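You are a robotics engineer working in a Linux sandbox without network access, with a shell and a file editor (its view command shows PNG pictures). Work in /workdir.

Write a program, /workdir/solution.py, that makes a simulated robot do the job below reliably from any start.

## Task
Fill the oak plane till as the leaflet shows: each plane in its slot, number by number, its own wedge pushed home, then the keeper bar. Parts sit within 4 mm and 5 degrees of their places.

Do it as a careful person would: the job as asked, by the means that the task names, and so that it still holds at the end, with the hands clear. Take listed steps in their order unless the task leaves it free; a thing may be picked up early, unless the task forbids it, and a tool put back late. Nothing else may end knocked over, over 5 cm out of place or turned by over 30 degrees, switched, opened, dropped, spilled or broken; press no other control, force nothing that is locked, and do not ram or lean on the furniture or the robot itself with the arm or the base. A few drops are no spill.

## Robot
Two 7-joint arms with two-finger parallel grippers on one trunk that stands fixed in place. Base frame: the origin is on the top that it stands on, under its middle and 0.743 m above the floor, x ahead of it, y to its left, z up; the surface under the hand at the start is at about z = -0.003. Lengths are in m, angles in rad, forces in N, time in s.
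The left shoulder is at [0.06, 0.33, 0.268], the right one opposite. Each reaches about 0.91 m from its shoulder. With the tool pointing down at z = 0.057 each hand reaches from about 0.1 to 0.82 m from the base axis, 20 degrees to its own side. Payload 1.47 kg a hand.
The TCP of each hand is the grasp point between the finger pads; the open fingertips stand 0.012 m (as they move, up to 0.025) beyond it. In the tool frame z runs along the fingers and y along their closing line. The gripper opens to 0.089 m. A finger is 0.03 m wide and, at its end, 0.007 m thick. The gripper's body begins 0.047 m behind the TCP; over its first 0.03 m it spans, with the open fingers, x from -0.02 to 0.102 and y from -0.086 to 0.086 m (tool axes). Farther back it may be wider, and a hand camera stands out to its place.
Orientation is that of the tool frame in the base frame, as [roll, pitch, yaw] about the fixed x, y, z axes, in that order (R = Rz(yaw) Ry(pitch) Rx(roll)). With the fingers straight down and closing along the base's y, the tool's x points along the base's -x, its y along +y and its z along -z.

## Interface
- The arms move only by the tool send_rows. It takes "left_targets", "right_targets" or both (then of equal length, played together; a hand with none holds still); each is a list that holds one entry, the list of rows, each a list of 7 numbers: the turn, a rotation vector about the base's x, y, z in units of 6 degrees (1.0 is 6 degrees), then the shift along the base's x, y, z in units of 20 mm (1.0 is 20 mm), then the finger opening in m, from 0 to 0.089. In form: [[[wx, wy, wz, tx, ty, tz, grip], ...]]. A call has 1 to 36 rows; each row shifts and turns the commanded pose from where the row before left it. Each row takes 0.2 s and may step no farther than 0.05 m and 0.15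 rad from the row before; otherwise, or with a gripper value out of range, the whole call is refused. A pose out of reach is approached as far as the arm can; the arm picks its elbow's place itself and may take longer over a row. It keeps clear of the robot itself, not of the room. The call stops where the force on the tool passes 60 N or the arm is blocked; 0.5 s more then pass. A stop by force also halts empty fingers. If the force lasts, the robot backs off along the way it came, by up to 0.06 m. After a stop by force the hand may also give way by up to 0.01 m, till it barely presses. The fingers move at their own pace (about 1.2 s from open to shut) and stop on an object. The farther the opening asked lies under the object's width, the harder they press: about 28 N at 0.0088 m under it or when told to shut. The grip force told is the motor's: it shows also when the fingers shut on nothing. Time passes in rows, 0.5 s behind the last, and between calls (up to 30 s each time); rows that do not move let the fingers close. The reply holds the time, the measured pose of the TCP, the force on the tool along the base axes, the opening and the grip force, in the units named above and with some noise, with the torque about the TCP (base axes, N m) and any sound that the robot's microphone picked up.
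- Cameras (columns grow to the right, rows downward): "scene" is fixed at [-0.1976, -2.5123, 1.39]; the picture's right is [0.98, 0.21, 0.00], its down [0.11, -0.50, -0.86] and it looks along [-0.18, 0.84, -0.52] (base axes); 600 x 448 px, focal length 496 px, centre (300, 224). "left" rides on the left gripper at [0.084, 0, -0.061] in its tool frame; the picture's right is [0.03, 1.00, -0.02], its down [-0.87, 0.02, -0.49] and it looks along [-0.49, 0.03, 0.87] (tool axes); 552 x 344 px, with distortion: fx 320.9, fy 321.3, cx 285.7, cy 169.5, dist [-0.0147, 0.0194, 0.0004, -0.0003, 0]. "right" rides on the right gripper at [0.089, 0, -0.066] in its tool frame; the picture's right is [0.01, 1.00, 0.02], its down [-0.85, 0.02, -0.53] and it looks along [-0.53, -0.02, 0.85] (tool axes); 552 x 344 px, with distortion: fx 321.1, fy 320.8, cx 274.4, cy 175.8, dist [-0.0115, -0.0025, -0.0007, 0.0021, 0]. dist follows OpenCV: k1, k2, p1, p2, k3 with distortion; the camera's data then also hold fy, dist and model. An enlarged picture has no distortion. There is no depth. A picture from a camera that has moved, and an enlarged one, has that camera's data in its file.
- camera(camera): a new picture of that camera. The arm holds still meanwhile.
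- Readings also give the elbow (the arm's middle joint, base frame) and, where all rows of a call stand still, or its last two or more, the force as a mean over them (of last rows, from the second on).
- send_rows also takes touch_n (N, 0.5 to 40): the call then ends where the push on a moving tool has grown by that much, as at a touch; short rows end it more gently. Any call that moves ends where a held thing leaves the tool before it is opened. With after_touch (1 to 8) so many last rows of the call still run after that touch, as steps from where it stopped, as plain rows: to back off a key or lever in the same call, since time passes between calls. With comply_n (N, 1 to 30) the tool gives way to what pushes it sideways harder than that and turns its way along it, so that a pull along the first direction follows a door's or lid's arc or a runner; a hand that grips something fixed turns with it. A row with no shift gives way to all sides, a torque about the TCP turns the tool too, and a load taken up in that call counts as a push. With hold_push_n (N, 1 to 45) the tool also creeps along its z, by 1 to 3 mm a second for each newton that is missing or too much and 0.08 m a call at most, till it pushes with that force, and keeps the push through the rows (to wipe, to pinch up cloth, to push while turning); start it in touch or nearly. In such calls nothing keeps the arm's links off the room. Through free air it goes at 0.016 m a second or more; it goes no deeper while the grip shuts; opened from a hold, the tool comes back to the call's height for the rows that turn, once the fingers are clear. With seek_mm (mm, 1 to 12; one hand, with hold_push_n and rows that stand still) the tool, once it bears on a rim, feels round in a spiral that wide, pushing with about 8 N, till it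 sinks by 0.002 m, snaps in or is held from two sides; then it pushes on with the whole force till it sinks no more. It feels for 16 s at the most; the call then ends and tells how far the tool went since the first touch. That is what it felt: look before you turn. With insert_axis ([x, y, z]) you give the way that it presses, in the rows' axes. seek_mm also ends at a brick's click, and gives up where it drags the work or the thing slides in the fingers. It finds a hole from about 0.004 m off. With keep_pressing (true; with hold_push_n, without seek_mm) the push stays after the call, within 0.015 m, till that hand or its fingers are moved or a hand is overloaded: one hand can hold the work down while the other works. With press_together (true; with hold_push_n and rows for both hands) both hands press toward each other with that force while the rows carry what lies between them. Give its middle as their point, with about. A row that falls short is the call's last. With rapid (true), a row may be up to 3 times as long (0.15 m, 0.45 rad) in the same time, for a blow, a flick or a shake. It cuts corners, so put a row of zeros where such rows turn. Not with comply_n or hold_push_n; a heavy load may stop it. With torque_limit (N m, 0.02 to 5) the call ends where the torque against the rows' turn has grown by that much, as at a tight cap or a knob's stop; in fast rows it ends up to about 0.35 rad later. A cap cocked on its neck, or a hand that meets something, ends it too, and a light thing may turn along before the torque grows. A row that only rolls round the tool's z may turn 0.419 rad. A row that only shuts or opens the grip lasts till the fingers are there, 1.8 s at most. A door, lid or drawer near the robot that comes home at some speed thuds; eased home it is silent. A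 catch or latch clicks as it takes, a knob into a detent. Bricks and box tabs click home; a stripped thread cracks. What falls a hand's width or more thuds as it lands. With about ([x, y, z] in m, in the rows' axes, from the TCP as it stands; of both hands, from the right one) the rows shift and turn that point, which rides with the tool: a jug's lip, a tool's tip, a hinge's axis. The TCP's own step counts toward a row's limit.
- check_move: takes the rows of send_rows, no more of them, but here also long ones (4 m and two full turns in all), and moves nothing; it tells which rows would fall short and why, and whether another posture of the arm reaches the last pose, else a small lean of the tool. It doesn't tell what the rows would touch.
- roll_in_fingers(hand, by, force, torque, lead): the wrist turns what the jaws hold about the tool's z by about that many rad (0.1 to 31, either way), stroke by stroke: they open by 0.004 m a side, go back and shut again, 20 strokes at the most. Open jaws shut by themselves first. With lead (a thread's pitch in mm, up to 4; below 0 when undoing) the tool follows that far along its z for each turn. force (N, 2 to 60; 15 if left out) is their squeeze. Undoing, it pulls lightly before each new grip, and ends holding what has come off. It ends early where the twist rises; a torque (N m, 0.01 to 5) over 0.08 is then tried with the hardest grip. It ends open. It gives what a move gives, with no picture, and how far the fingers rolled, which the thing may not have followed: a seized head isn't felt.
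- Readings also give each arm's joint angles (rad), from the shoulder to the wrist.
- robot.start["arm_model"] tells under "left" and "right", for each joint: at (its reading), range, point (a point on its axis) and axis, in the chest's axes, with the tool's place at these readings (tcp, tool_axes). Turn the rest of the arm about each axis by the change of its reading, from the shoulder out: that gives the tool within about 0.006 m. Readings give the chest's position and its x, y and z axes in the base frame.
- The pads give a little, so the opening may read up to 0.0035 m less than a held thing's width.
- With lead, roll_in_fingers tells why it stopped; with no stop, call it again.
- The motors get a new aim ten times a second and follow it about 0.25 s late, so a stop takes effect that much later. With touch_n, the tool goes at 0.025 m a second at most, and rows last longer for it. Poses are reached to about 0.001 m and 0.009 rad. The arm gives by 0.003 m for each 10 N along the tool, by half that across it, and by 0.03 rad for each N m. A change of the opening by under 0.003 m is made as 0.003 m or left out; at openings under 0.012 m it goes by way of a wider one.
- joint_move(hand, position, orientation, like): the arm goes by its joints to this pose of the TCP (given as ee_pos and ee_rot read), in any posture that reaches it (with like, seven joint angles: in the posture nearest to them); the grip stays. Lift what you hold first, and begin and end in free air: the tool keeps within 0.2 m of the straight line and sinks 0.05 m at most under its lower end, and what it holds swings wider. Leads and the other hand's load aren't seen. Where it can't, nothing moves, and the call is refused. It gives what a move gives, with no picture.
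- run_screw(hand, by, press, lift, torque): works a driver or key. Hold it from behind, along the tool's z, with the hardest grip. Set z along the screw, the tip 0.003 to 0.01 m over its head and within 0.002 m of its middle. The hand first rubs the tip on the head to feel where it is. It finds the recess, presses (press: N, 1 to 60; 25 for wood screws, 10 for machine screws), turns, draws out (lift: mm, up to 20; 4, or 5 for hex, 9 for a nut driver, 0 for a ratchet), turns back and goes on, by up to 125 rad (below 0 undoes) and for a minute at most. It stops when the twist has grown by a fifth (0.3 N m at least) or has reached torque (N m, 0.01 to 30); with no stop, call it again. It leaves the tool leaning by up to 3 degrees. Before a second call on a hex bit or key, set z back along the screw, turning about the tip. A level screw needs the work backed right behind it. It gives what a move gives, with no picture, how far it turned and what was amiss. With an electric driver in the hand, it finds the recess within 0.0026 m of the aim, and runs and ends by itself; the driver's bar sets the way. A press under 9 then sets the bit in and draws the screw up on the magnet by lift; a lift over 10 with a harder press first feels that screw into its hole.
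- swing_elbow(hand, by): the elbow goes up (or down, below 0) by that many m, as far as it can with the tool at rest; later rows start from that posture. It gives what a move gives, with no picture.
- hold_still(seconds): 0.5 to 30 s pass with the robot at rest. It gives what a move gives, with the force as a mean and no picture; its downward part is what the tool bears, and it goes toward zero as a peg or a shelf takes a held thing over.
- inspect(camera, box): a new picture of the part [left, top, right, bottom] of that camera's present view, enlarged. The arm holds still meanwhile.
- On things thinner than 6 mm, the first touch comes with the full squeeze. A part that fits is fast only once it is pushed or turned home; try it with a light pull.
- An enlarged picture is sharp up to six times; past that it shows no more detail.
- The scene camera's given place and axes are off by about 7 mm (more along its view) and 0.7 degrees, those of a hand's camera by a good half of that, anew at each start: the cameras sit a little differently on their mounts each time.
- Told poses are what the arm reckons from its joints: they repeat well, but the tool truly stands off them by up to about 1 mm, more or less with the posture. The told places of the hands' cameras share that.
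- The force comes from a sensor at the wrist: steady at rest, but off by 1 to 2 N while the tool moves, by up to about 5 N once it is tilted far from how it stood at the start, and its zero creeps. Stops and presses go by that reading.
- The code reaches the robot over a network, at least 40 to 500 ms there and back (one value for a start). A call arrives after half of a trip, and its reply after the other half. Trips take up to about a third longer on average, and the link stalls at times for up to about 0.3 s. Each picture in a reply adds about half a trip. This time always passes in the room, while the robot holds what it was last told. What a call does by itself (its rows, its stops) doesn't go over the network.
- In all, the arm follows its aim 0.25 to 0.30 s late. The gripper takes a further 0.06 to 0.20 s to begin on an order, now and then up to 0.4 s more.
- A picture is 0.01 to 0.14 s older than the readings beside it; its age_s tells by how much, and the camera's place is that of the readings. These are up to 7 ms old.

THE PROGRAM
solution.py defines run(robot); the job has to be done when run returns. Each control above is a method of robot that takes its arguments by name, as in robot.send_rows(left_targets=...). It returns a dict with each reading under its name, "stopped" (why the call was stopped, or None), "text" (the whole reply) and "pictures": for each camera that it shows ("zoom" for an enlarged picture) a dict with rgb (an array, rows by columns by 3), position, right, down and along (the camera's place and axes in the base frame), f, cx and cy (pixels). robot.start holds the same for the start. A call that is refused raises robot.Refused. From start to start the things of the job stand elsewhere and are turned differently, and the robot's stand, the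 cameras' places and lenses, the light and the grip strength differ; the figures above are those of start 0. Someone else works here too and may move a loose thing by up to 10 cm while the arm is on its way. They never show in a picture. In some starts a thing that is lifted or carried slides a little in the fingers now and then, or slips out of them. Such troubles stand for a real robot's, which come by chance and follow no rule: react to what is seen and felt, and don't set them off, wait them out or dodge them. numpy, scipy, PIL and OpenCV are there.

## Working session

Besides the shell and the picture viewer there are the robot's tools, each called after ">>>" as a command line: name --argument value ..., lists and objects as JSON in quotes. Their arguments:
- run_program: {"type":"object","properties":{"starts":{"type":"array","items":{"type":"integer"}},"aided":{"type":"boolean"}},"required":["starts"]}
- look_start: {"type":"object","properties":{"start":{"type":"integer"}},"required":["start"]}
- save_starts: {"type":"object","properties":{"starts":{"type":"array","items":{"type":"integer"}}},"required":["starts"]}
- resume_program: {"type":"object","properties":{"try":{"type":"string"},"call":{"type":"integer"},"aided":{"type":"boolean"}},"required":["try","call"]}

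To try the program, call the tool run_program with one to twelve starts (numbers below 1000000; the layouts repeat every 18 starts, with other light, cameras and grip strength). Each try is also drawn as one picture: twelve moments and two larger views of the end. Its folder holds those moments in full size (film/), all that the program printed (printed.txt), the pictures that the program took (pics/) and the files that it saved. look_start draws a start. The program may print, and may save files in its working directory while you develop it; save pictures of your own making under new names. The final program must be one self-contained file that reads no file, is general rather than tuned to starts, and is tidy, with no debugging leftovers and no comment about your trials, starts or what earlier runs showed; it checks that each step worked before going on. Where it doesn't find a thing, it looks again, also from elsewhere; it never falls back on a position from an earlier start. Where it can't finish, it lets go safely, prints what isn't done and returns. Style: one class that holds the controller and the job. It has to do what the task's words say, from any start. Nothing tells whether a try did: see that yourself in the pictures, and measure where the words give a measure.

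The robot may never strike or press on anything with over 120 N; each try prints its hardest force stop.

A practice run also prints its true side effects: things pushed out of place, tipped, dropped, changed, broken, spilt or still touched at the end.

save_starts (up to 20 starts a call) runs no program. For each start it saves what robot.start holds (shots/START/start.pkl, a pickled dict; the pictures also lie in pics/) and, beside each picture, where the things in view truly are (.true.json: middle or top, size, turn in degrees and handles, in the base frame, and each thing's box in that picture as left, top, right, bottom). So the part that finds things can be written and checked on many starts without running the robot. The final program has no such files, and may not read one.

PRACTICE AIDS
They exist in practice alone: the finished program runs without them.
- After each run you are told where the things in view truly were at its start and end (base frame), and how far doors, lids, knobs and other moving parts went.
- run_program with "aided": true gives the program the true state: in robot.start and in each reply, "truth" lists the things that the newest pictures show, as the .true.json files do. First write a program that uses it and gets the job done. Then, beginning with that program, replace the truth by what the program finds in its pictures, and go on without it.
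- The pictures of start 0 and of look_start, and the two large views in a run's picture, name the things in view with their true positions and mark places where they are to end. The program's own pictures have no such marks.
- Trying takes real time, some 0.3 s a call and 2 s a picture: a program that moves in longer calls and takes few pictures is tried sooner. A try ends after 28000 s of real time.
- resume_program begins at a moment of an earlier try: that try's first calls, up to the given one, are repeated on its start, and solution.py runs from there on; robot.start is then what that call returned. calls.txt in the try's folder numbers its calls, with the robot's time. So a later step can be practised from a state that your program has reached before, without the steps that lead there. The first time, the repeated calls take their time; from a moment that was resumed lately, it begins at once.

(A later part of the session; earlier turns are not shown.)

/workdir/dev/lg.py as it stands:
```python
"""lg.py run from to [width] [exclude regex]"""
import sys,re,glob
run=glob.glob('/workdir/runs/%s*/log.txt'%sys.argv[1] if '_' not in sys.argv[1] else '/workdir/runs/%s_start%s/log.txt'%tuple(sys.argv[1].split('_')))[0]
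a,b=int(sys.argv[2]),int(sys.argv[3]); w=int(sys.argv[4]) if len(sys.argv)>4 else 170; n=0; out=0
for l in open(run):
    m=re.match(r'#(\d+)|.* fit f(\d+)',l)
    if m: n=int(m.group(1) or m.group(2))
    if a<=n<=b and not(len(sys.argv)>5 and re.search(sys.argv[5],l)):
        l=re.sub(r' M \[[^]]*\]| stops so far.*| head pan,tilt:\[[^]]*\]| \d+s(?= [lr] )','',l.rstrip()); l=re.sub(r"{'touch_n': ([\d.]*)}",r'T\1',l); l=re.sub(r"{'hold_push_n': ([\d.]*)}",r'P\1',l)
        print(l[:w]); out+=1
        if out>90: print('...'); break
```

```bash
cd /workdir; cat src/a_geometry.py | sed -n 1,110p; cat dev/log.py; cat dev/see.py; cat dev/t28.py; cat dev/off.py
```

```text
"""Fills the oak plane till: the five planes, their wedges, then the keeper bar.

Things are found by fitting edge models of them to the pictures of the hand cameras. Poses are
4 x 4 matrices in the base frame. The drawings are in mm at nominal size; their common scale,
the height of the top and the errors of the cameras are measured anew at each start.
"""
import itertools
from contextlib import contextmanager, suppress
from functools import partial
from types import SimpleNamespace as Record

import cv2
import numpy as np
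from scipy.spatial.transform import Rotation

MM = 0.001
DEG = np.pi / 180
HANDS = ("left", "right")
UP = np.array([0.0, 0.0, 1.0])
DOWN = np.diag([-1.0, 1.0, -1.0])
WIDE_OPEN = 0.089
MAST = (-0.06, 0.0)
REACH = 0.85
CEILING = 0.3
LEAST_ELBOW_BEND = 0.95
LEAST_WRIST_BEND = 0.3
MOST_FOREARM_TWIST = 2.1
HOVER = 0.022
LIFT = 0.04
GIVE = 0.0003
WALL_MARGIN = 0.005
UPPER_ARM_SPHERES = 4
HAND_SPHERES = 7
ATTEMPTS = 8

# The share of a thing's edges that a picture has to show, and the score that counts as a find.
SEEN = {"plane": 0.5, "wedge": 0.5, "keeper": 0.5, "till": 0.4}
SURE = 0.65
FOUND = 0.72

# From where the free hand watches a part go in: distance, yaw from straight across, and tilt.
VIEWS = {"plane": (0.3, 0, 45), "wedge": (0.28, 15, 50), "keeper": (0.36, 35, 45)}

# Grips: their places along the part and their depths (mm), each with how little it is liked, and their leans.
GRIPS = {"plane": ({along: abs(along) / 20 for along in range(-60, 61, 12)}, {24: 0, 18: 0.7, 13: 2.5, 6: 5}, range(-30, 31, 15)),
         "wedge": ({4: 0, 22: 2, 38: 4}, {13: 0}, range(-40, 51, 10)),
         "blade": ({40: 0, 55: 0.5, 70: 1.5}, {13: 0, 8: 2}, range(-45, 31, 15)),
         "keeper": ({along: abs(along) / 12 for along in range(-80, 81, 20)}, {18: 0, 9: 2}, range(-30, 31, 15))}

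# Planes: x runs from the heel, which bears the number, to the toe; z = 0 is the sole.
COLOURS = ("black", "orange", "cream", "red", "brown")
PLANE_WIDTHS = (20, 25, 30, 35, 40)
PLANE_HEIGHT = 68
MORTISE = (-24.0, -8.8)
BED_MOUTH = -22.0
BED_ANGLE = 55 * DEG

# Wedges: x runs from the middle of the head to the tip; z = 0 is the edge that lies on the bed.
WEDGE_WIDTHS = (8, 9.5, 11, 12.5, 14)
WEDGE_REACH = 108
HEAD_RADIUS = 11
HOME_DEPTH = 62.3
GROOVE_FLOOR = 8
GROOVE_PITCH = 42
REST_TOP = 14

# Till: x runs from the numbered rail to the pins, y to the left; z = 0 is its foot.
SLOT_X = 3.2
SLOT_Y = (108.0, 64.0, 15.0, -39.0, -98.0)
SLOT_FLOOR = 20
TILL_RIM = 42
POST_TOP = 88.7
PIN = (71.2, 128.8, 112)
KEEPER_HEIGHT = 14

# How parts may lie: rolls and pitches (degrees), heights of the lowest point (mm), and the spread of a fit.
STANDING = Record(rolls=(0,), pitches=(0,), heights=(0,), spread=(2, 2, 0.5, 0, 0, 1))
SHELVED = Record(rolls=(0,), pitches=(0,), heights=(0, GROOVE_FLOOR), spread=STANDING.spread)
FALLEN = Record(rolls=(0, 90, -90, 180), pitches=(0,), spread=STANDING.spread,
                heights=(0, GROOVE_FLOOR, REST_TOP, TILL_RIM, SLOT_FLOOR + PLANE_HEIGHT))
LEANING = Record(rolls=range(-150, 181, 30), pitches=(0, 8, -8, 20, -20), heights=(0, REST_TOP), spread=(2, 2, 4, 8, 4, 1))

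# Colours against the green mat, as logarithms (red / green, green / blue, brightness), and their spread.
TINTS = {"black": ((0.21, -0.11, -0.7), (0.05, 0.08, 0.42)), "orange": ((0.55, 0.26, 0.05), (0.08, 0.17, 0.4)),
         "cream": ((0.24, 0.0, 0.55), (0.05, 0.07, 0.35)), "red": ((0.8, -0.02, -0.1), (0.11, 0.18, 0.3)),
         "brown": ((0.38, 0.01, -0.12), (0.06, 0.1, 0.3)), "oak": ((0.32, 0.08, 0.3), (0.05, 0.08, 0.3)),
         "paper": ((0.16, -0.22, 0.7), (0.06, 0.1, 0.3)), "mat": ((0, 0, 0), (0.05, 0.08, 0.4))}


# ---------------------------------------------------------------- geometry

def turn(vector):
    return cv2.Rodrigues(np.asarray(vector, float))[0]


def turn_of(matrix):
    return cv2.Rodrigues(matrix[:3, :3])[0].ravel()


def frame(position=(0, 0, 0), rotation=np.eye(3)):
    pose = np.eye(4)
    pose[:3, :3] = rotation
    pose[:3, 3] = position
    return pose


def level(position, yaw):
    return frame(position, turn(yaw * UP))


import pickle,time,sys,traceback
np.set_printoptions(precision=1,suppress=True,linewidth=220)
import builtins,re
LOG=open('log.txt','w',buffering=1)
def log(*a): LOG.write(re.sub(r'\[ ','[',re.sub(r' +',' ',' '.join(map(str,a)))).replace(', ',',')+'\n')
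def print(*a): log('!!',*a); builtins.print('#%d'%CUR[0].robot.n,*a)
CUR=[None]
NAMES={'oak plane till':'oak till','leaflet':'paper leaflet','keeper bar':'oak keeper'}
def extra(rep): return [f'{q}:{v}' for q,v in rep.items() if not re.match('left_|right_|chest|stopped|text|clock|pictures|truth|(left|right) joints allow',q)]
def stop(rep): return 'STOP '+re.sub(r'stopped in |\(\w+ hand\)|; the commanded pose.*','',rep['stopped']).replace('the force on the tool changed by as much as was asked','touch')[:200] if rep['stopped'] else ''
def where(k=2):
    f=sys._getframe(2); n=[]
    while f and len(n)<k:
        if f.f_code.co_name not in('send','glide','follow','move','travel','run','<module>','call','<lambda>','<listcomp>','<genexpr>') and f.f_code.co_name not in n: n.append(f.f_code.co_name)
        f=f.f_back
    return '<'.join(n)
def six(T): return np.r_[T[:3,3]*1e3,Rotation.from_matrix(T[:3,:3]).as_euler('xyz',degrees=True)]
class Spy:
    def __init__(s,r): s.r=r; s.start=r.start; s.Refused=r.Refused; s.n=0; s.truth={}; s.note(r.start)
    def note(s,rep):
        for o in rep.get('truth',[]):
            name=NAMES.get(o['name'],o['name']); p=s.truth.get(name)
            if p and 'centre' in p and 'centre' in o and (np.abs(np.subtract(p['centre'],o['centre'])).max()>.0015 or p.get('tilt')!=o.get('tilt')): log('  TRUE' if any(t and t.name==name for t in s.f.held.values()) else '  MOVED',name,o['centre'],o.get('yaw'),o.get('tilt'),o['foot_top_z'],'by',np.subtract(o['centre'],p['centre'])*1e3)
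            s.truth[name]=dict(o,n=s.n)
    def __getattr__(s,k):
        def call(**a):
            try: rep=getattr(s.r,k)(**a)
            except s.Refused as e: s.n+=1; log('#%d'%s.n,k,'REFUSED',e); raise
            s.n+=1
            if k=='send_rows':
                h='left' if 'left_targets' in a else 'right'
                log('#%d %.0fs'%(s.n,rep['clock']),h[0],where(),len(a[h+'_targets'][0]),{q:round(float(v)) for q,v in a.items() if 'targets' not in q and 'axis' not in q} or '',np.array(rep[h+'_ee_pos'])*1e3,np.degrees(rep[h+'_ee_rot']),'F',rep[h+'_contact_force'],'M',rep[h+'_wrist_torque'],'g %.1f %.0f'%(rep[h+'_gripper_width']*1e3,rep[h+'_grip_force']),stop(rep),*extra(rep))
            elif k=='joint_move': log('#%d %.0fs'%(s.n,rep['clock']),a['hand'][0],'swing',where(),np.array(rep[a['hand']+'_ee_pos'])*1e3,'dq %.2f'%abs(np.subtract(rep[a['hand']+'_joint angles'],a['like'])).max(),'F',rep[a['hand']+'_contact_force'],'g %.1f'%(rep[a['hand']+'_gripper_width']*1e3),stop(rep),*extra(rep))
            elif k not in('camera','inspect'): log('#%d'%s.n,k,rep['stopped'])
            s.note(rep); return rep
        return call
class Logged(TillFiller):
    def __init__(s,robot): super().__init__(Spy(robot)); s.robot.f=s; CUR[0]=s; s.fits=[]
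    def shoot(s,*a,**k):
        v=super().shoot(*a,**k); v.n=s.robot.n; s.fits=[]; return v
    def state(s):
        return dict(errors=s.camera_errors,scale=s.scale,top=s.top,walls=s.walls,poses={t.name:t.pose for t in s.things},in_hand={t.name:t.in_hand for t in s.things},done={t.name:t.done for t in s.things},near={t.name:t.near for t in s.things},
                    held={h:t and t.name for h,t in s.held.items()},mounts=s.mounts,readings={k:v for k,v in s.readings.items() if k not in('pictures','text','truth')},truth=dict(s.robot.truth),openings=dict(s.openings),tried={t.name:list(t.tried) for t in s.things},tight={t.name:t.tight for t in s.things},aims=dict(s.aims))
    def keep(s,name,views,state=None,**k):
        pack=[dict({q:x for q,x in vars(v).items() if q in('focal','centre','told','hand','fingers','n')},jpg=cv2.imencode('.jpg',v.image.round().astype(np.uint8),[cv2.IMWRITE_JPEG_QUALITY,97,cv2.IMWRITE_JPEG_SAMPLING_FACTOR,cv2.IMWRITE_JPEG_SAMPLING_FACTOR_444])[1]) for v in views]
        pickle.dump(dict(views=pack,state=state or s.state(),**k),open(name+'.pkl','wb'))
    def error(s,thing,pose):
        o=s.robot.truth.get(thing.name)
        if not o or pose is None: return ''
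        return 'ERR%s %s %.1f'%('' if o['n']==s.robot.n else '(old)',(apply(pose,thing.shape.middle)-o['centre'])@level([0,0,0],heading(pose))[:3,:3]*1e3,(heading(pose)/DEG-o.get('yaw',0)-90*(thing.kind in('till','leaflet'))-180*(thing.kind in('plane','wedge'))+(90 if thing.kind=='keeper' else 180))%(180 if thing.kind=='keeper' else 360)-(90 if thing.kind=='keeper' else 180))
    def fit(s,thing,guess,views,spread,pivot=None,*a,**k):
        r=super().fit(thing,guess,views,spread,pivot,*a,**k); s.fits.append((r,thing,guess,views,spread,pivot,a,k)); return r
    def show(s,tag,state,pose=None):
        if not s.fits: return
        r,thing,guess,views,spread,pivot,a,k=max([f for f in s.fits if f[1] is s.fits[-1][1]],key=lambda f:f[0].share+(pose is not None and np.allclose(f[0].pose,pose,atol=2e-4)))
        name='f%04d_%s'%(views[-1].n,thing.name.replace(' ','_'))
        log('   fit',name,tag,'share %.2f of %.0f'%(r.share,r.amount),'change',six(inverse(guess@frame(thing.shape.middle))@r.pose@frame(thing.shape.middle)),s.error(thing,r.pose))
        s.keep(name,views,state,thing=thing.name,guess=guess,spread=spread,pivot=pivot,result=r.pose,args=(a,k),tag=tag,truth=dict(s.robot.truth)); s.fits=[]
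    def measure(s,*a,**k):
        st=s.state(); s.fits=[]
        try: return super().measure(*a,**k)
        finally: s.show(where(1),st)
    def register(s,view,thing):
        T=view.told; super().register(view,thing); M=thing.pose@frame(thing.shape.middle); log('    reg',view.hand[0],six(inverse(M)@view.told@inverse(T)@M),'%.2f of %.0f'%(s.fits[-1][0].share,s.fits[-1][0].amount)); s.fits=[]
    def measure_in_hand(s,hand,views):
        st=s.state(); part=s.held[hand]; s.fits=[]
        try: return super().measure_in_hand(hand,views)
        finally: s.show('in_hand',st,s.pose_of(part))
    def inspect_place(s,hand,part):
        super().inspect_place(hand,part); s.show('seat',s.state())
        if part.pose is not None: log('   off place',six(inverse(s.place_like(part,part.pose)@frame(part.shape.middle))@part.pose@frame(part.shape.middle)))
    def best_find(s,thing,views,*a,**k):
        r=super().best_find(thing,views,*a,**k)
        log('   find',thing.name,' '.join('%.2f'%c.score for c in s.last_candidates),r and '-> %.2f (%.2f of %.0f; %.2f) %s %s'%(r.score,r.share,r.amount,r.tint,six(r.pose@np.diag([1/norm(r.pose[:3,0])]*3+[1])),s.error(thing,r.pose)))
        return r
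    def candidates(s,*a,**k):
        s.last_candidates=super().candidates(*a,**k); return s.last_candidates
    def find_parts(s,parts,views,*a,**k):
        s.keep('v%04d_%s'%(s.robot.n,parts[0].name.replace(' ','_') if parts else ''),views,parts=[p.name for p in parts],args=(a,k)); return super().find_parts(parts,views,*a,**k)
    def calibrate_on_till(s,a,b):
        s.keep('c%04d'%s.robot.n,a+b); r=super().calibrate_on_till(a,b)
        log('   calibrated %.2f scale %.4f top %.1f'%(r,s.scale,s.top*1e3),*[six(e) for e in s.camera_errors.values()],s.error(s.till,s.till.pose),'walls',[round((s.till.pose[:3,3]@w[:3]-w[3])*1e3) for w in s.walls]); return r
    def overview(s,*a):
        v=super().overview(*a); s.keep('o%04d'%s.robot.n,v+s.first_views); return v
    def install(s,part,*a):
        log('==',part.name,*a,'#%d'%s.robot.n); s.keep('s%04d'%s.robot.n,[]); return super().install(part,*a)
    def plan_pick(s,*a):
        r=super().plan_pick(*a); log('   grip',*((r.hand,r.grip.what,'open %.0f cost %.1f'%((r.grip.opening-r.grip.width)*1e3,r.cost)) if r else ['NONE'])); return r
    def find_fallen(s,part,views):
        s.keep('v%04d_fallen_%s'%(s.robot.n,part.name.replace(' ','_')),views,parts=[part.name]); t=time.time(); super().find_fallen(part,views); o=s.robot.truth.get(part.name,{})
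        log('   fallen %.0fs'%(time.time()-t),part.pose is not None and six(part.pose@frame(part.shape.middle)),'true',o.get('centre'),o.get('yaw'),o.get('tilt'),o.get('foot_top_z'))
def run(robot):
    pickle.dump(robot.start,open('start.pkl','wb')); f=Logged(robot)
    try: f.run()
    except Exception: log(traceback.format_exc()); raise
    builtins.print('calls',f.robot.n,'clock %.0f'%f.readings['clock'])
"""see.py out cols scale pkl... : draws logged fits / views"""
from off import *
L=[]
for p in sys.argv[4:]:
    f,V,d,by=restore(p); placed=[]
    for v in V:
        if 'result' in d: placed.append((v,by[d['thing']].shape,inverse(f.camera_of(v))@d['result'],f.screens(v,by[d['thing']])))
        else:
            placed.append((v,f.keeper.shape,frame([9,9,9]),[]))
            placed+=[(v,t.shape,inverse(f.camera_of(v))@f.pose_of(t),f.screens(v,t)) for t in f.things if t.pose is not None]
    for im in draw(placed):
        im=np.ascontiguousarray(cv2.resize(im,None,fx=float(sys.argv[3]),fy=float(sys.argv[3]),interpolation=cv2.INTER_AREA)); cv2.putText(im,p.split('/')[-2][:3]+' '+os.path.basename(p)[:-4],(3,12),0,.4,(0,255,255)); L.append(im)
save(L,sys.argv[1],int(sys.argv[2]))
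from off import *
f,views,d,by=restore(sys.argv[1]); f.robot=Fake(f); f.robot.rep=dict(f.readings); f.aims=d['state']['aims']
part=by[d['parts'][0]]; views=[prepare_search(v) for v in views]; f.mat_views=views
import cProfile,pstats
t=time.time(); pr=cProfile.Profile(); pr.enable(); f.find_fallen(part,views); pr.disable(); print(time.time()-t)
pstats.Stats(pr).sort_stats('cumtime').print_stats(18)
t=time.time(); r=f.plan_pick(part); print(time.time()-t, r and (r.hand,r.grip.what,r.cost,r.grip.opening,Rotation.from_matrix((part.pose@r.grip.entry)[:3,:3]).as_euler('xyz',degrees=True)))
import sys,glob,os,pickle,time,json
os.environ['OMP_NUM_THREADS']='1';os.environ['OPENBLAS_NUM_THREADS']='1'
exec(''.join(open(f).read() for f in sorted(glob.glob('/workdir/src/*.py'))))
cv2.setNumThreads(1)
np.set_printoptions(precision=2,suppress=True,linewidth=200)
def loadview(f):
    d=pickle.load(open(f,'rb')); c=d['pic']
    focal=np.array([c['f'],c.get('fy',c['f'])],np.float32);centre=np.array([c['cx'],c['cy']],np.float32)-.5
    K=np.array([[focal[0],0,centre[0]],[0,focal[1],centre[1]],[0,0,1.]]); im=c['rgb'].astype(np.float32)
    if 'dist' in c:
        m=cv2.initUndistortRectifyMap(K,np.array(c['dist']),None,K,im.shape[1::-1],cv2.CV_32FC1); im=cv2.remap(im,*m,cv2.INTER_CUBIC,borderMode=cv2.BORDER_REPLICATE).clip(0,255)
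    told=frame(c['position'],Rotation.from_matrix(np.array([c['right'],c['down'],c['along']]).T).as_matrix())
    return Record(name=os.path.basename(f)[:-4],image=cv2.GaussianBlur(im,(0,0),.7),focal=focal,centre=centre,told=told,hand=d['hand'],tool=frame(*d['pose']),truth=d['truth'],opening=d['last'][d['hand']+'_gripper_width'],last=d['last'])
def draw(placed,name=None,cols=3,sc=1):
    ims={}
    for v,m,T,occ in placed:
        if id(v) not in ims: ims[id(v)]=cv2.resize((255*(v.image[...,::-1]/255.)**.75).astype(np.uint8)[:344],None,fx=sc,fy=sc,interpolation=cv2.INTER_CUBIC)
        for a,b in (project(v,apply(T,visible_edges(v,m,T,occ)))+.5)*sc-.5: cv2.line(ims[id(v)],tuple((a*16).astype(int)),tuple(((a+b)*8).astype(int)),(255,255,0),1,cv2.LINE_AA,4)
    L=[i[::-1,::-1] for i in ims.values()]
    if name: save(L,name,cols)
    return L
def save(L,name,cols=3):
    L=L+[L[0]*0]*(-len(L)%cols)
    cv2.imwrite(name,np.vstack([np.hstack(L[i:i+cols]) for i in range(0,len(L),cols)]))
def truth(T):
    s=(T['oak plane till']['size'][0]+T['oak plane till']['size'][1]+T['keeper bar']['size'][0]+T['red plane']['size'][0])/.9832
    z0=np.mean([T[n]['centre'][2]-.034*s for n in T if n.endswith('plane') and n.split()[0] in COLOURS]+[T['oak plane till']['centre'][2]-.056*s,T['oak plane till']['foot_top_z'][0],T['oak plane till']['foot_top_z'][1]-.112*s,T['keeper bar']['centre'][2]-.007*s]*3)
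    P={}
    for n,o in T.items():
        if 'yaw' not in o: continue
        c=np.array(o['centre']);a=o['yaw']*DEG
        if n=='oak plane till': P['till']=level([*c[:2],z0],a+np.pi/2)
        elif n=='leaflet': P[n]=level([*c[:2],z0],a+np.pi/2)@frame([-.0965,0,0])
        elif n.endswith('plane'): P[n]=level([*c[:2],z0],a+np.pi)
        elif n.endswith('wedge'): P[n]=level([*c[:2],c[2]-.0112*s],a+np.pi)@frame([-.0485*s,0,0])
        else: P[n]=level([*c[:2],z0],a)
    P['oak till']=P['till'];P['paper leaflet']=P.get('leaflet');P['oak keeper']=P['keeper bar']
    return s,z0,P
def offline(st):
    f=TillFiller(Record(start=pickle.load(open(f'/workdir/shots/{st}/start.pkl','rb'))))
    V={os.path.basename(p)[:-4]:loadview(p) for p in glob.glob(f'/workdir/data/{st}/*.pkl')}
    for v in V.values(): v.fingers=[(v.told@inverse(f.mounts[v.hand]),v.opening)]
    return f,V
def pmap(fn,items):
    import multiprocessing as mp
    with mp.get_context('fork').Pool(2) as p: return p.map(fn,items,1)
def calibrated(st):
    f,V=offline(st); c=pickle.load(open('/workdir/dev/cal18.pkl','rb'))[st]; s,z0,P=truth(V['r4'].truth)
    f.camera_errors=c['errors']; f.set_scale(s); f.top=z0
    return f,V,P
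class Fake:
    Refused=ValueError
    def __init__(s,f): s.f=f; s.start=f.robot.start; s.rep=dict(s.start); s.width=0
    def put(s,h,T,q,w=None):
        s.rep=dict(s.rep); s.rep.update({h+'_ee_pos':T[:3,3],h+'_ee_rot':Rotation.from_matrix(T[:3,:3]).as_euler('xyz'),h+'_joint angles':q,'stopped':None})
        if w is not None: s.rep[h+'_gripper_width']=w or s.width
        return s.rep
    def joint_move(s,hand,position,orientation,like): return s.put(hand,frame(position,Rotation.from_euler('xyz',orientation).as_matrix()),np.array(like))
    def send_rows(s,**k):
        h='left' if 'left_targets' in k else 'right'; T=s.f.tool(h); q=s.f.joints(h)
        for row in k[h+'_targets'][0]:
            assert norm(row[:3])*6*DEG<=.15 and norm(row[3:6])<=2.5,row
            T=frame(T[:3,3]+np.array(row[3:6])*.02,turn(np.array(row[:3])*6*DEG)@T[:3,:3]); q=s.f.track(h,q,[T])[0]
        return s.put(h,T,q,row[6])
def world(st):
    f,V,P=calibrated(st); f.walls=pickle.load(open('/workdir/dev/walls.pkl','rb'))[st]; f.robot=Fake(f)
    for t in f.things: t.pose=P.get(t.name)
    return f
def unpack_views(d):
    out=[]
    for p in d['views']:
        p=dict(p); im=cv2.imdecode(p.pop('jpg'),1).astype(np.float32); out.append(Record(image=im,**p))
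        if 'fingers' not in p: out[-1].fingers=[(p['tool'],p['opening'])]
    return out
def restore(path):
    d=pickle.load(open(path,'rb')); S=d['state']
    f=TillFiller(Record(start=pickle.load(open('/workdir/shots/0/start.pkl','rb'))))
    f.camera_errors=dict(S['errors']); f.set_scale(S['scale']); f.top=S['top']; f.walls=S['walls']; f.mounts=S['mounts']; f.readings=S['readings']
    by={t.name:t for t in f.things}
    for n,t in by.items(): t.pose=S['poses'].get(n); t.in_hand=S['in_hand'].get(n); t.done=S['done'].get(n)
    f.held={h:n and by[n] for h,n in S['held'].items()}
    return f,unpack_views(d),d,by
```

```bash
cd /workdir; for s in 0 1 3 4 7 11; do echo "--- $s"; grep -n -E '^!!|^== |DROP' runs/038_start$s/log.txt | awk -F: '{ $1=""; print }' | cut -c1-90 | grep -v -E 'dropped|DROP' | tr '\n' '|' | sed 's/Trouble //g; s/!! //g; s/  */ /g' | cut -c1-2600; echo; done
```

```text
--- 0
 == black plane 0 #55| == black plane 1 #69| == orange plane 0 #98| == orange plane 1 #111| == cream plane 0 #139| == cream plane 1 #152| the fingers didn't get round the cream plane.| == cream plane 2 #191| == red plane 0 #227| == red plane 1 #241| == brown plane 0 #271| == brown plane 1 #284| == black wedge 0 #342| == black wedge 1 #357| == orange wedge 0 #400| == orange wedge 1 #416| there was no room to hold the orange wedge.| == orange wedge 2 #426| there was no room to hold the orange wedge.| == orange wedge 3 #435| there was no room to hold the orange wedge.| == orange wedge 4 #444| there was no room to hold the orange wedge.| == orange wedge 5 #453| there was no room to hold the orange wedge.| == orange wedge 6 #462| there was no room to hold the orange wedge.| == orange wedge 7 #471| there was no room to hold the orange wedge.| == cream wedge 0 #480| == cream wedge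 1 #494| == red wedge 0 #561| == red wedge 1 #577| == brown wedge 0 #653| == brown wedge 1 #669| == oak keeper 0 #745| == oak keeper 1 #759|

--- 1
 == black plane 0 #41| == black plane 1 #55| == orange plane 0 #83| == orange plane 1 #96| there was no room to hold the orange plane.| == orange plane 2 #105| there was no room to hold the orange plane.| == orange plane 3 #114| there was no room to hold the orange plane.| == orange plane 4 #123| there was no room to hold the orange plane.| == orange plane 5 #132| there was no room to hold the orange plane.| == orange plane 6 #141| there was no room to hold the orange plane.| == orange plane 7 #150| there was no room to hold the orange plane.| == cream plane 0 #159| == cream plane 1 #172| == red plane 0 #200| == red plane 1 #213| the red plane slipped out of the left hand.| == red plane 2 #234| there was no room to hold the red plane.| == red plane 3 #252| there was no room to hold the red plane.| == red plane 4 #261| there was no room to hold the red plane.| == red plane 5 #270| there was no room to hold the red plane.| == red plane 6 #279| there was no room to hold the red plane.| == red plane 7 #288| there was no room to hold the red plane.| == brown plane 0 #297| == brown plane 1 #310| == black wedge 0 #358| == black wedge 1 #373| there was no room to hold the black wedge.| == black wedge 2 #382| there was no room to hold the black wedge.| == black wedge 3 #391| there was no room to hold the black wedge.| == black wedge 4 #400| there was no room to hold the black wedge.| == black wedge 5 #409| there was no room to hold the black wedge.| == black wedge 6 #418| there was no room to hold the black wedge.| == black wedge 7 #427| there was no room to hold the black wedge.| == cream wedge 0 #436| == cream wedge 1 #450| == brown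 wedge 0 #523| == brown wedge 1 #538| == oak keeper 0 #601| == oak keeper 1 #615|

--- 3
 == black plane 0 #48| == black plane 1 #62| == orange plane 0 #108| == orange plane 1 #122| == cream plane 0 #151| == cream plane 1 #164| the cream plane slipped out of the left hand.| == cream plane 2 #183| == red plane 0 #229| the fingers didn't get round the red plane.| == red plane 1 #238| the red plane slipped out of the left hand.| == red plane 2 #263| == red plane 3 #286| == brown plane 0 #316| == brown plane 1 #329| == black wedge 0 #358| == black wedge 1 #374| == orange wedge 0 #446| == orange wedge 1 #462| == cream wedge 0 #507| == cream wedge 1 #522| == red wedge 0 #594| == red wedge 1 #610| == brown wedge 0 #684| == brown wedge 1 #700| there is no place to set the brown wedge down.| there is no place to set the brown wedge down.| there is no place to set the brown wedge down.| there is no place to set the brown wedge down.| there is no place to set the brown wedge down.| there is no place to set the brown wedge down.| there is no place to set the brown wedge down.| == oak keeper 0 #733| == oak keeper 1 #748|

--- 4
 == black plane 0 #49| == black plane 1 #63| == orange plane 0 #107| == orange plane 1 #120| == cream plane 0 #149| == cream plane 1 #162| == red plane 0 #190| == red plane 1 #203| == brown plane 0 #232| == brown plane 1 #245| there is no place to set the brown plane down.| there is no place to set the brown plane down.| there is no place to set the brown plane down.| there is no place to set the brown plane down.| there is no place to set the brown plane down.| there is no place to set the brown plane down.| there is no place to set the brown plane down.| == black wedge 0 #276| == black wedge 1 #291| the fingers didn't get round the black wedge.| == black wedge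 2 #309| the fingers didn't get round the black wedge.| == black wedge 3 #327| the fingers didn't get round the black wedge.| == black wedge 4 #375| == orange wedge 0 #436| == orange wedge 1 #451| == cream wedge 0 #497| == cream wedge 1 #512| == red wedge 0 #581| == red wedge 1 #596| == oak keeper 0 #652| == oak keeper 1 #666|

--- 7
 == black plane 0 #55| == black plane 1 #69| == orange plane 0 #97| == orange plane 1 #110| the fingers didn't get round the orange plane.| == orange plane 2 #127| the orange plane slipped out of the left hand.| == orange plane 3 #155| == cream plane 0 #200| == cream plane 1 #214| the cream plane slipped out of the right hand.| == cream plane 2 #261| == red plane 0 #290| == red plane 1 #304| == brown plane 0 #333| the brown plane slipped out of the left hand.| == brown plane 1 #343| == brown plane 2 #364| == black wedge 0 #393| == black wedge 1 #409| == orange wedge 0 #465| == orange wedge 1 #480| == cream wedge 0 #536| == cream wedge 1 #551| == red wedge 0 #594| == red wedge 1 #610| the fingers didn't get round the red wedge.| == red wedge 2 #629| the fingers didn't get round the red wedge.| == red wedge 3 #647| the fingers didn't get round the red wedge.| == red wedge 4 #665| the fingers didn't get round the red wedge.| == red wedge 5 #684| the fingers didn't get round the red wedge.| == red wedge 6 #701| the fingers didn't get round the red wedge.| == red wedge 7 #719| the fingers didn't get round the red wedge.| == brown wedge 0 #734| == brown wedge 1 #748| == oak keeper 0 #807| == oak keeper 1 #821|

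--- 11
 == black plane 0 #48| the black plane slipped out of the left hand.| == black plane 1 #59| == black plane 2 #80| == orange plane 0 #108| == orange plane 1 #122| == cream plane 0 #168| == cream plane 1 #182| == red plane 0 #211| == red plane 1 #224| == brown plane 0 #252| == brown plane 1 #265| == black wedge 0 #293| == black wedge 1 #310| == orange wedge 0 #372| == orange wedge 1 #388| the fingers didn't get round the orange wedge.| == orange wedge 2 #408| the fingers didn't get round the orange wedge.| == orange wedge 3 #429| the fingers didn't get round the orange wedge.| == orange wedge 4 #447| the fingers didn't get round the orange wedge.| == orange wedge 5 #465| the fingers didn't get round the orange wedge.| == orange wedge 6 #483| the fingers didn't get round the orange wedge.| == orange wedge 7 #503| the fingers didn't get round the orange wedge.| == cream wedge 0 #520| == cream wedge 1 #536| there was no room to hold the cream wedge.| == cream wedge 2 #545| there was no room to hold the cream wedge.| == cream wedge 3 #554| there was no room to hold the cream wedge.| == cream wedge 4 #563| there was no room to hold the cream wedge.| == cream wedge 5 #572| there was no room to hold the cream wedge.| == cream wedge 6 #581| there was no room to hold the cream wedge.| == cream wedge 7 #590| there was no room to hold the cream wedge.| == red wedge 0 #599| == red wedge 1 #613| the fingers didn't get round the red wedge.| == red wedge 2 #628| the fingers didn't get round the red wedge.| == red wedge 3 #646| the fingers didn't get round the red wedge.| == red wedge 4 #663| the fingers didn't get round the red wedge.| == red wedge 5 #681| the fingers didn't get round the red wedge.| == red wedge 6 #698| the fingers didn't get round the red wedge.| == red wedge 7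 #716| the fingers didn't get round the red wedge.| == brown wedge 0 #731| == brown wedge 1 #745| the brown wedge slipped out of the right hand.| == brown wedge 2 #766| == oak keeper 0 #834| the fingers didn't get round the oak keeper.| == oak keeper 1 #842| the oak keeper slipped out of the right hand.| == oak keeper 2 #862|
```

```bash
cd /workdir; for a in "0 416 426" "1 96 105" "1 234 252" "1 373 382" "11 536 545"; do set -- $a; echo "--- $a"; python3 dev/lg.py 038_$1 $2 $3 190 'swing|park|aim_cam'; done; ls runs/038_start0/v04[12]*; ls runs/038_start1/v01[0]* runs/038_start1/v02[45]* runs/038_start1/v03[78]* runs/038_start11/v054*
```

```text
--- 0 416 426
#416 l let_go<empty_hands 5 [286.2 -239.9 198.4] [159.6 0.7 24.7] F [-0.7,-0.3,-0.2] g 7.9 0
== orange wedge 1 #416
 fit f0425_red_wedge check_neighbours share 0.82 of 164 change [-0.2 1.1 0.2 0. 0. 1. ] ERR [-0.8 0.2 -0.5] -0.2
 fit f0425_brown_wedge check_neighbours share 0.74 of 161 change [0. 1.6 -0.1 0. 0. 1.7] ERR [-0.2 0.8 -0.7] 0.2
 fit f0425_oak_keeper check_neighbours share 0.88 of 166 change [-0.1 -0.6 -0.4 0. 0. -0.1] ERR [-0.3 -0.6 -0.5] -0.5
 find orange wedge 0.91 0.90 0.83 0.82 0.80 -> 0.91 (0.59 of 138; 0.70) [302.6 -322.7 4.3 0. 0. 13.6] ERR [1.7 0. 16.1] 0.6
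 find orange wedge 1.03 0.98 0.97 0.88 0.88 -> 1.03 (0.75 of 134; 0.64) [302.9 -322.5 17.6 -178.6 10.1 13.6] ERR [-0.5 0.4 -0.3] 0.6
 fallen 61s [346.4 -311.8 -1.3 -178.6 10.1 13.6] true [0.347,-0.312,-0.001] -167.0 169 [-0.023,0.021]
 grip NONE
!! Trouble: there was no room to hold the orange wedge.
== orange wedge 2 #426
--- 1 96 105
#96 l let_go<empty_hands 5 [320.3 211.7 157.6] [152.4 2. 176.7] F [-0.4,-0.6,0.0] g 8.0 0
== orange plane 1 #96
 fit f0104_brown_plane check_neighbours share 0.67 of 245 change [-0.4 1.4 0.2 0. 0. -1.6] ERR [-1. 0.9 0.3] -0.1
 find orange plane 1.04 0.99 0.94 0.93 0.65 -> 1.04 (0.73 of 207; 0.66) [332.3 261.1 4.6 -90. 0. 11.7] ERR [-0.1 0.8 0.6] -0.3
 find orange plane 1.06 1.05 1.00 0.94 0.93 -> 1.06 (0.75 of 206; 0.67) [332.4 261.1 4.3 -89. 0.3 11.7] ERR [-0. 0.9 0.9] -0.3
 fallen 74s [325.8 292.8 4.6 -90. 0. 11.7] true [0.326,0.292,0.004] -168.0 90 [-0.008,0.016]
 grip NONE
 grip NONE
 grip NONE
!! Trouble: there was no room to hold the orange plane.
== orange plane 2 #105
--- 1 234 252
#234 l let_go<empty_hands 5 [347.1 576. 244.9] [179.9 -0.1 173.2] F [-0.1,-0.6,-0.1] g 8.0 0
== red plane 2 #234
 find red plane 0.75 0.73 0.73 0.70 0.68 -> 0.75 (0.36 of 207; 0.81) [353. 659.6 -7.3 0. 0. -3.9] ERR [0.1 -15.4 16.1] -179.9
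 find red plane 0.78 0.76 0.76 0.76 0.70 -> 0.76 (0.40 of 228; 0.75) [355.8 677.5 51. -162.6 -0.5 176.1] ERR [-1.4 7. 11.1] 0.1
 fallen 18s [353. 659.6 25.1 0. 0. -3.9] true [0.354,0.675,0.009] -4.0 90 [-0.008,0.026]
 find red plane 0.76 0.75 0.73 0.72 0.67 -> 0.76 (0.41 of 240; 0.73) [352.7 659.4 -8. 0. 0. 176. ] ERR [0.2 15.7 15.4] 0.0
 find red plane 0.81 0.77 0.76 0.74 0.72 -> 0.81 (0.43 of 242; 0.78) [351.6 660.7 -11.6 -2.6 -0.1 -4. ] ERR [-1.4 -12.9 11.8] -180.0
 fallen 38s [351.7 662.2 20.8 -2.6 -0.1 -4. ] true [0.354,0.675,0.009] -4.0 90 [-0.008,0.026]
 grip NONE
!! Trouble: there was no room to hold the red plane.
== red plane 3 #252
--- 1 373 382
#373 r let_go<empty_hands 6 [268.8 -126. 171.4] [170.3 -55.5 9.2] F [0.7,0.7,0.2] g 8.0 0
== black wedge 1 #373
 fit f0381_cream_wedge check_neighbours share 0.75 of 147 change [0.4 0.4 -0. 0. 0. -0.3] ERR [0.4 -0.4 -1.2] 0.0
 fit f0381_brown_wedge check_neighbours share 0.70 of 154 change [0.2 0.4 0.3 0. 0. -0.5] ERR [0.8 0.4 -0.6] 1.0
 find black wedge 0.78 0.74 0.72 0.71 0.70 -> 0.78 (0.55 of 136; 0.51) [284.3 -66.5 -0.1 0. 0. -4.2] ERR [-0.4 -2.9 7.4] 0.8
 find black wedge 0.97 0.94 0.94 0.80 0.78 -> 0.97 (0.76 of 108; 0.54) [288.1 -64. 14.7 178.7 11.8 -5. ] ERR [0.1 -0.9 -8. ] 0.0
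 fallen 54s [331. -67.9 -5. 178.7 11.8 -5. ] true [0.331,-0.067,0.003] 175.0 0 [-0.008,0.014]
 grip NONE
!! Trouble: there was no room to hold the black wedge.
== black wedge 2 #382
--- 11 536 545
#536 r let_go<empty_hands 5 [268.9 -351.4 162.3] [160.7 -15.1 -171.4] F [-0.5,1.3,-1.1] g 8.1 0
== cream wedge 1 #536
 fit f0544_red_wedge check_neighbours share 0.77 of 162 change [0.4 4.3 0.5 0. 0. -0.3] ERR [0. 0.6 -0. ] 0.1
 fit f0544_oak_keeper check_neighbours share 0.90 of 154 change [-0.3 -0.1 -0.5 0. 0. -0. ] ERR [-0.4 1.1 0.2] 0.1
 find cream wedge 1.03 0.85 0.78 0.77 0.77 -> 1.03 (0.66 of 160; 0.79) [267.2 -282.5 10. 0. 0. -10.1] ERR [0.7 0.6 10.7] -0.1
 find cream wedge 1.10 1.02 0.99 0.96 0.84 -> 1.10 (0.75 of 154; 0.78) [268.8 -282.9 31.8 -179.8 10.6 -10. ] ERR [-0.6 0.7 -0.1] 0.0
 fallen 76s [316.5 -291.2 10.9 -179.8 10.6 -10. ] true [0.317,-0.292,0.011] 170.0 169 [-0.013,0.034]
 grip NONE
 grip NONE
 grip NONE
 grip NONE
 grip NONE
 grip NONE
 grip NONE
!! Trouble: there was no room to hold the cream wedge.
== cream wedge 2 #545
runs/038_start0/v0425_fallen_orange_wedge.pkl
runs/038_start1/v0104_fallen_orange_plane.pkl
runs/038_start1/v0243_fallen_red_plane.pkl
runs/038_start1/v0251_fallen_red_plane.pkl
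runs/038_start1/v0381_fallen_black_wedge.pkl
runs/038_start11/v0544_fallen_cream_wedge.pkl
```

```bash
cd /workdir/dev; python3 see.py /tmp/a.png 3 0.8 ../runs/038_start0/v0425*.pkl ../runs/038_start1/v0104*.pkl ../runs/038_start1/v0251*.pkl ../runs/038_start1/v0381*.pkl ../runs/038_start11/v0544*.pkl
```

```text
(no output)
```

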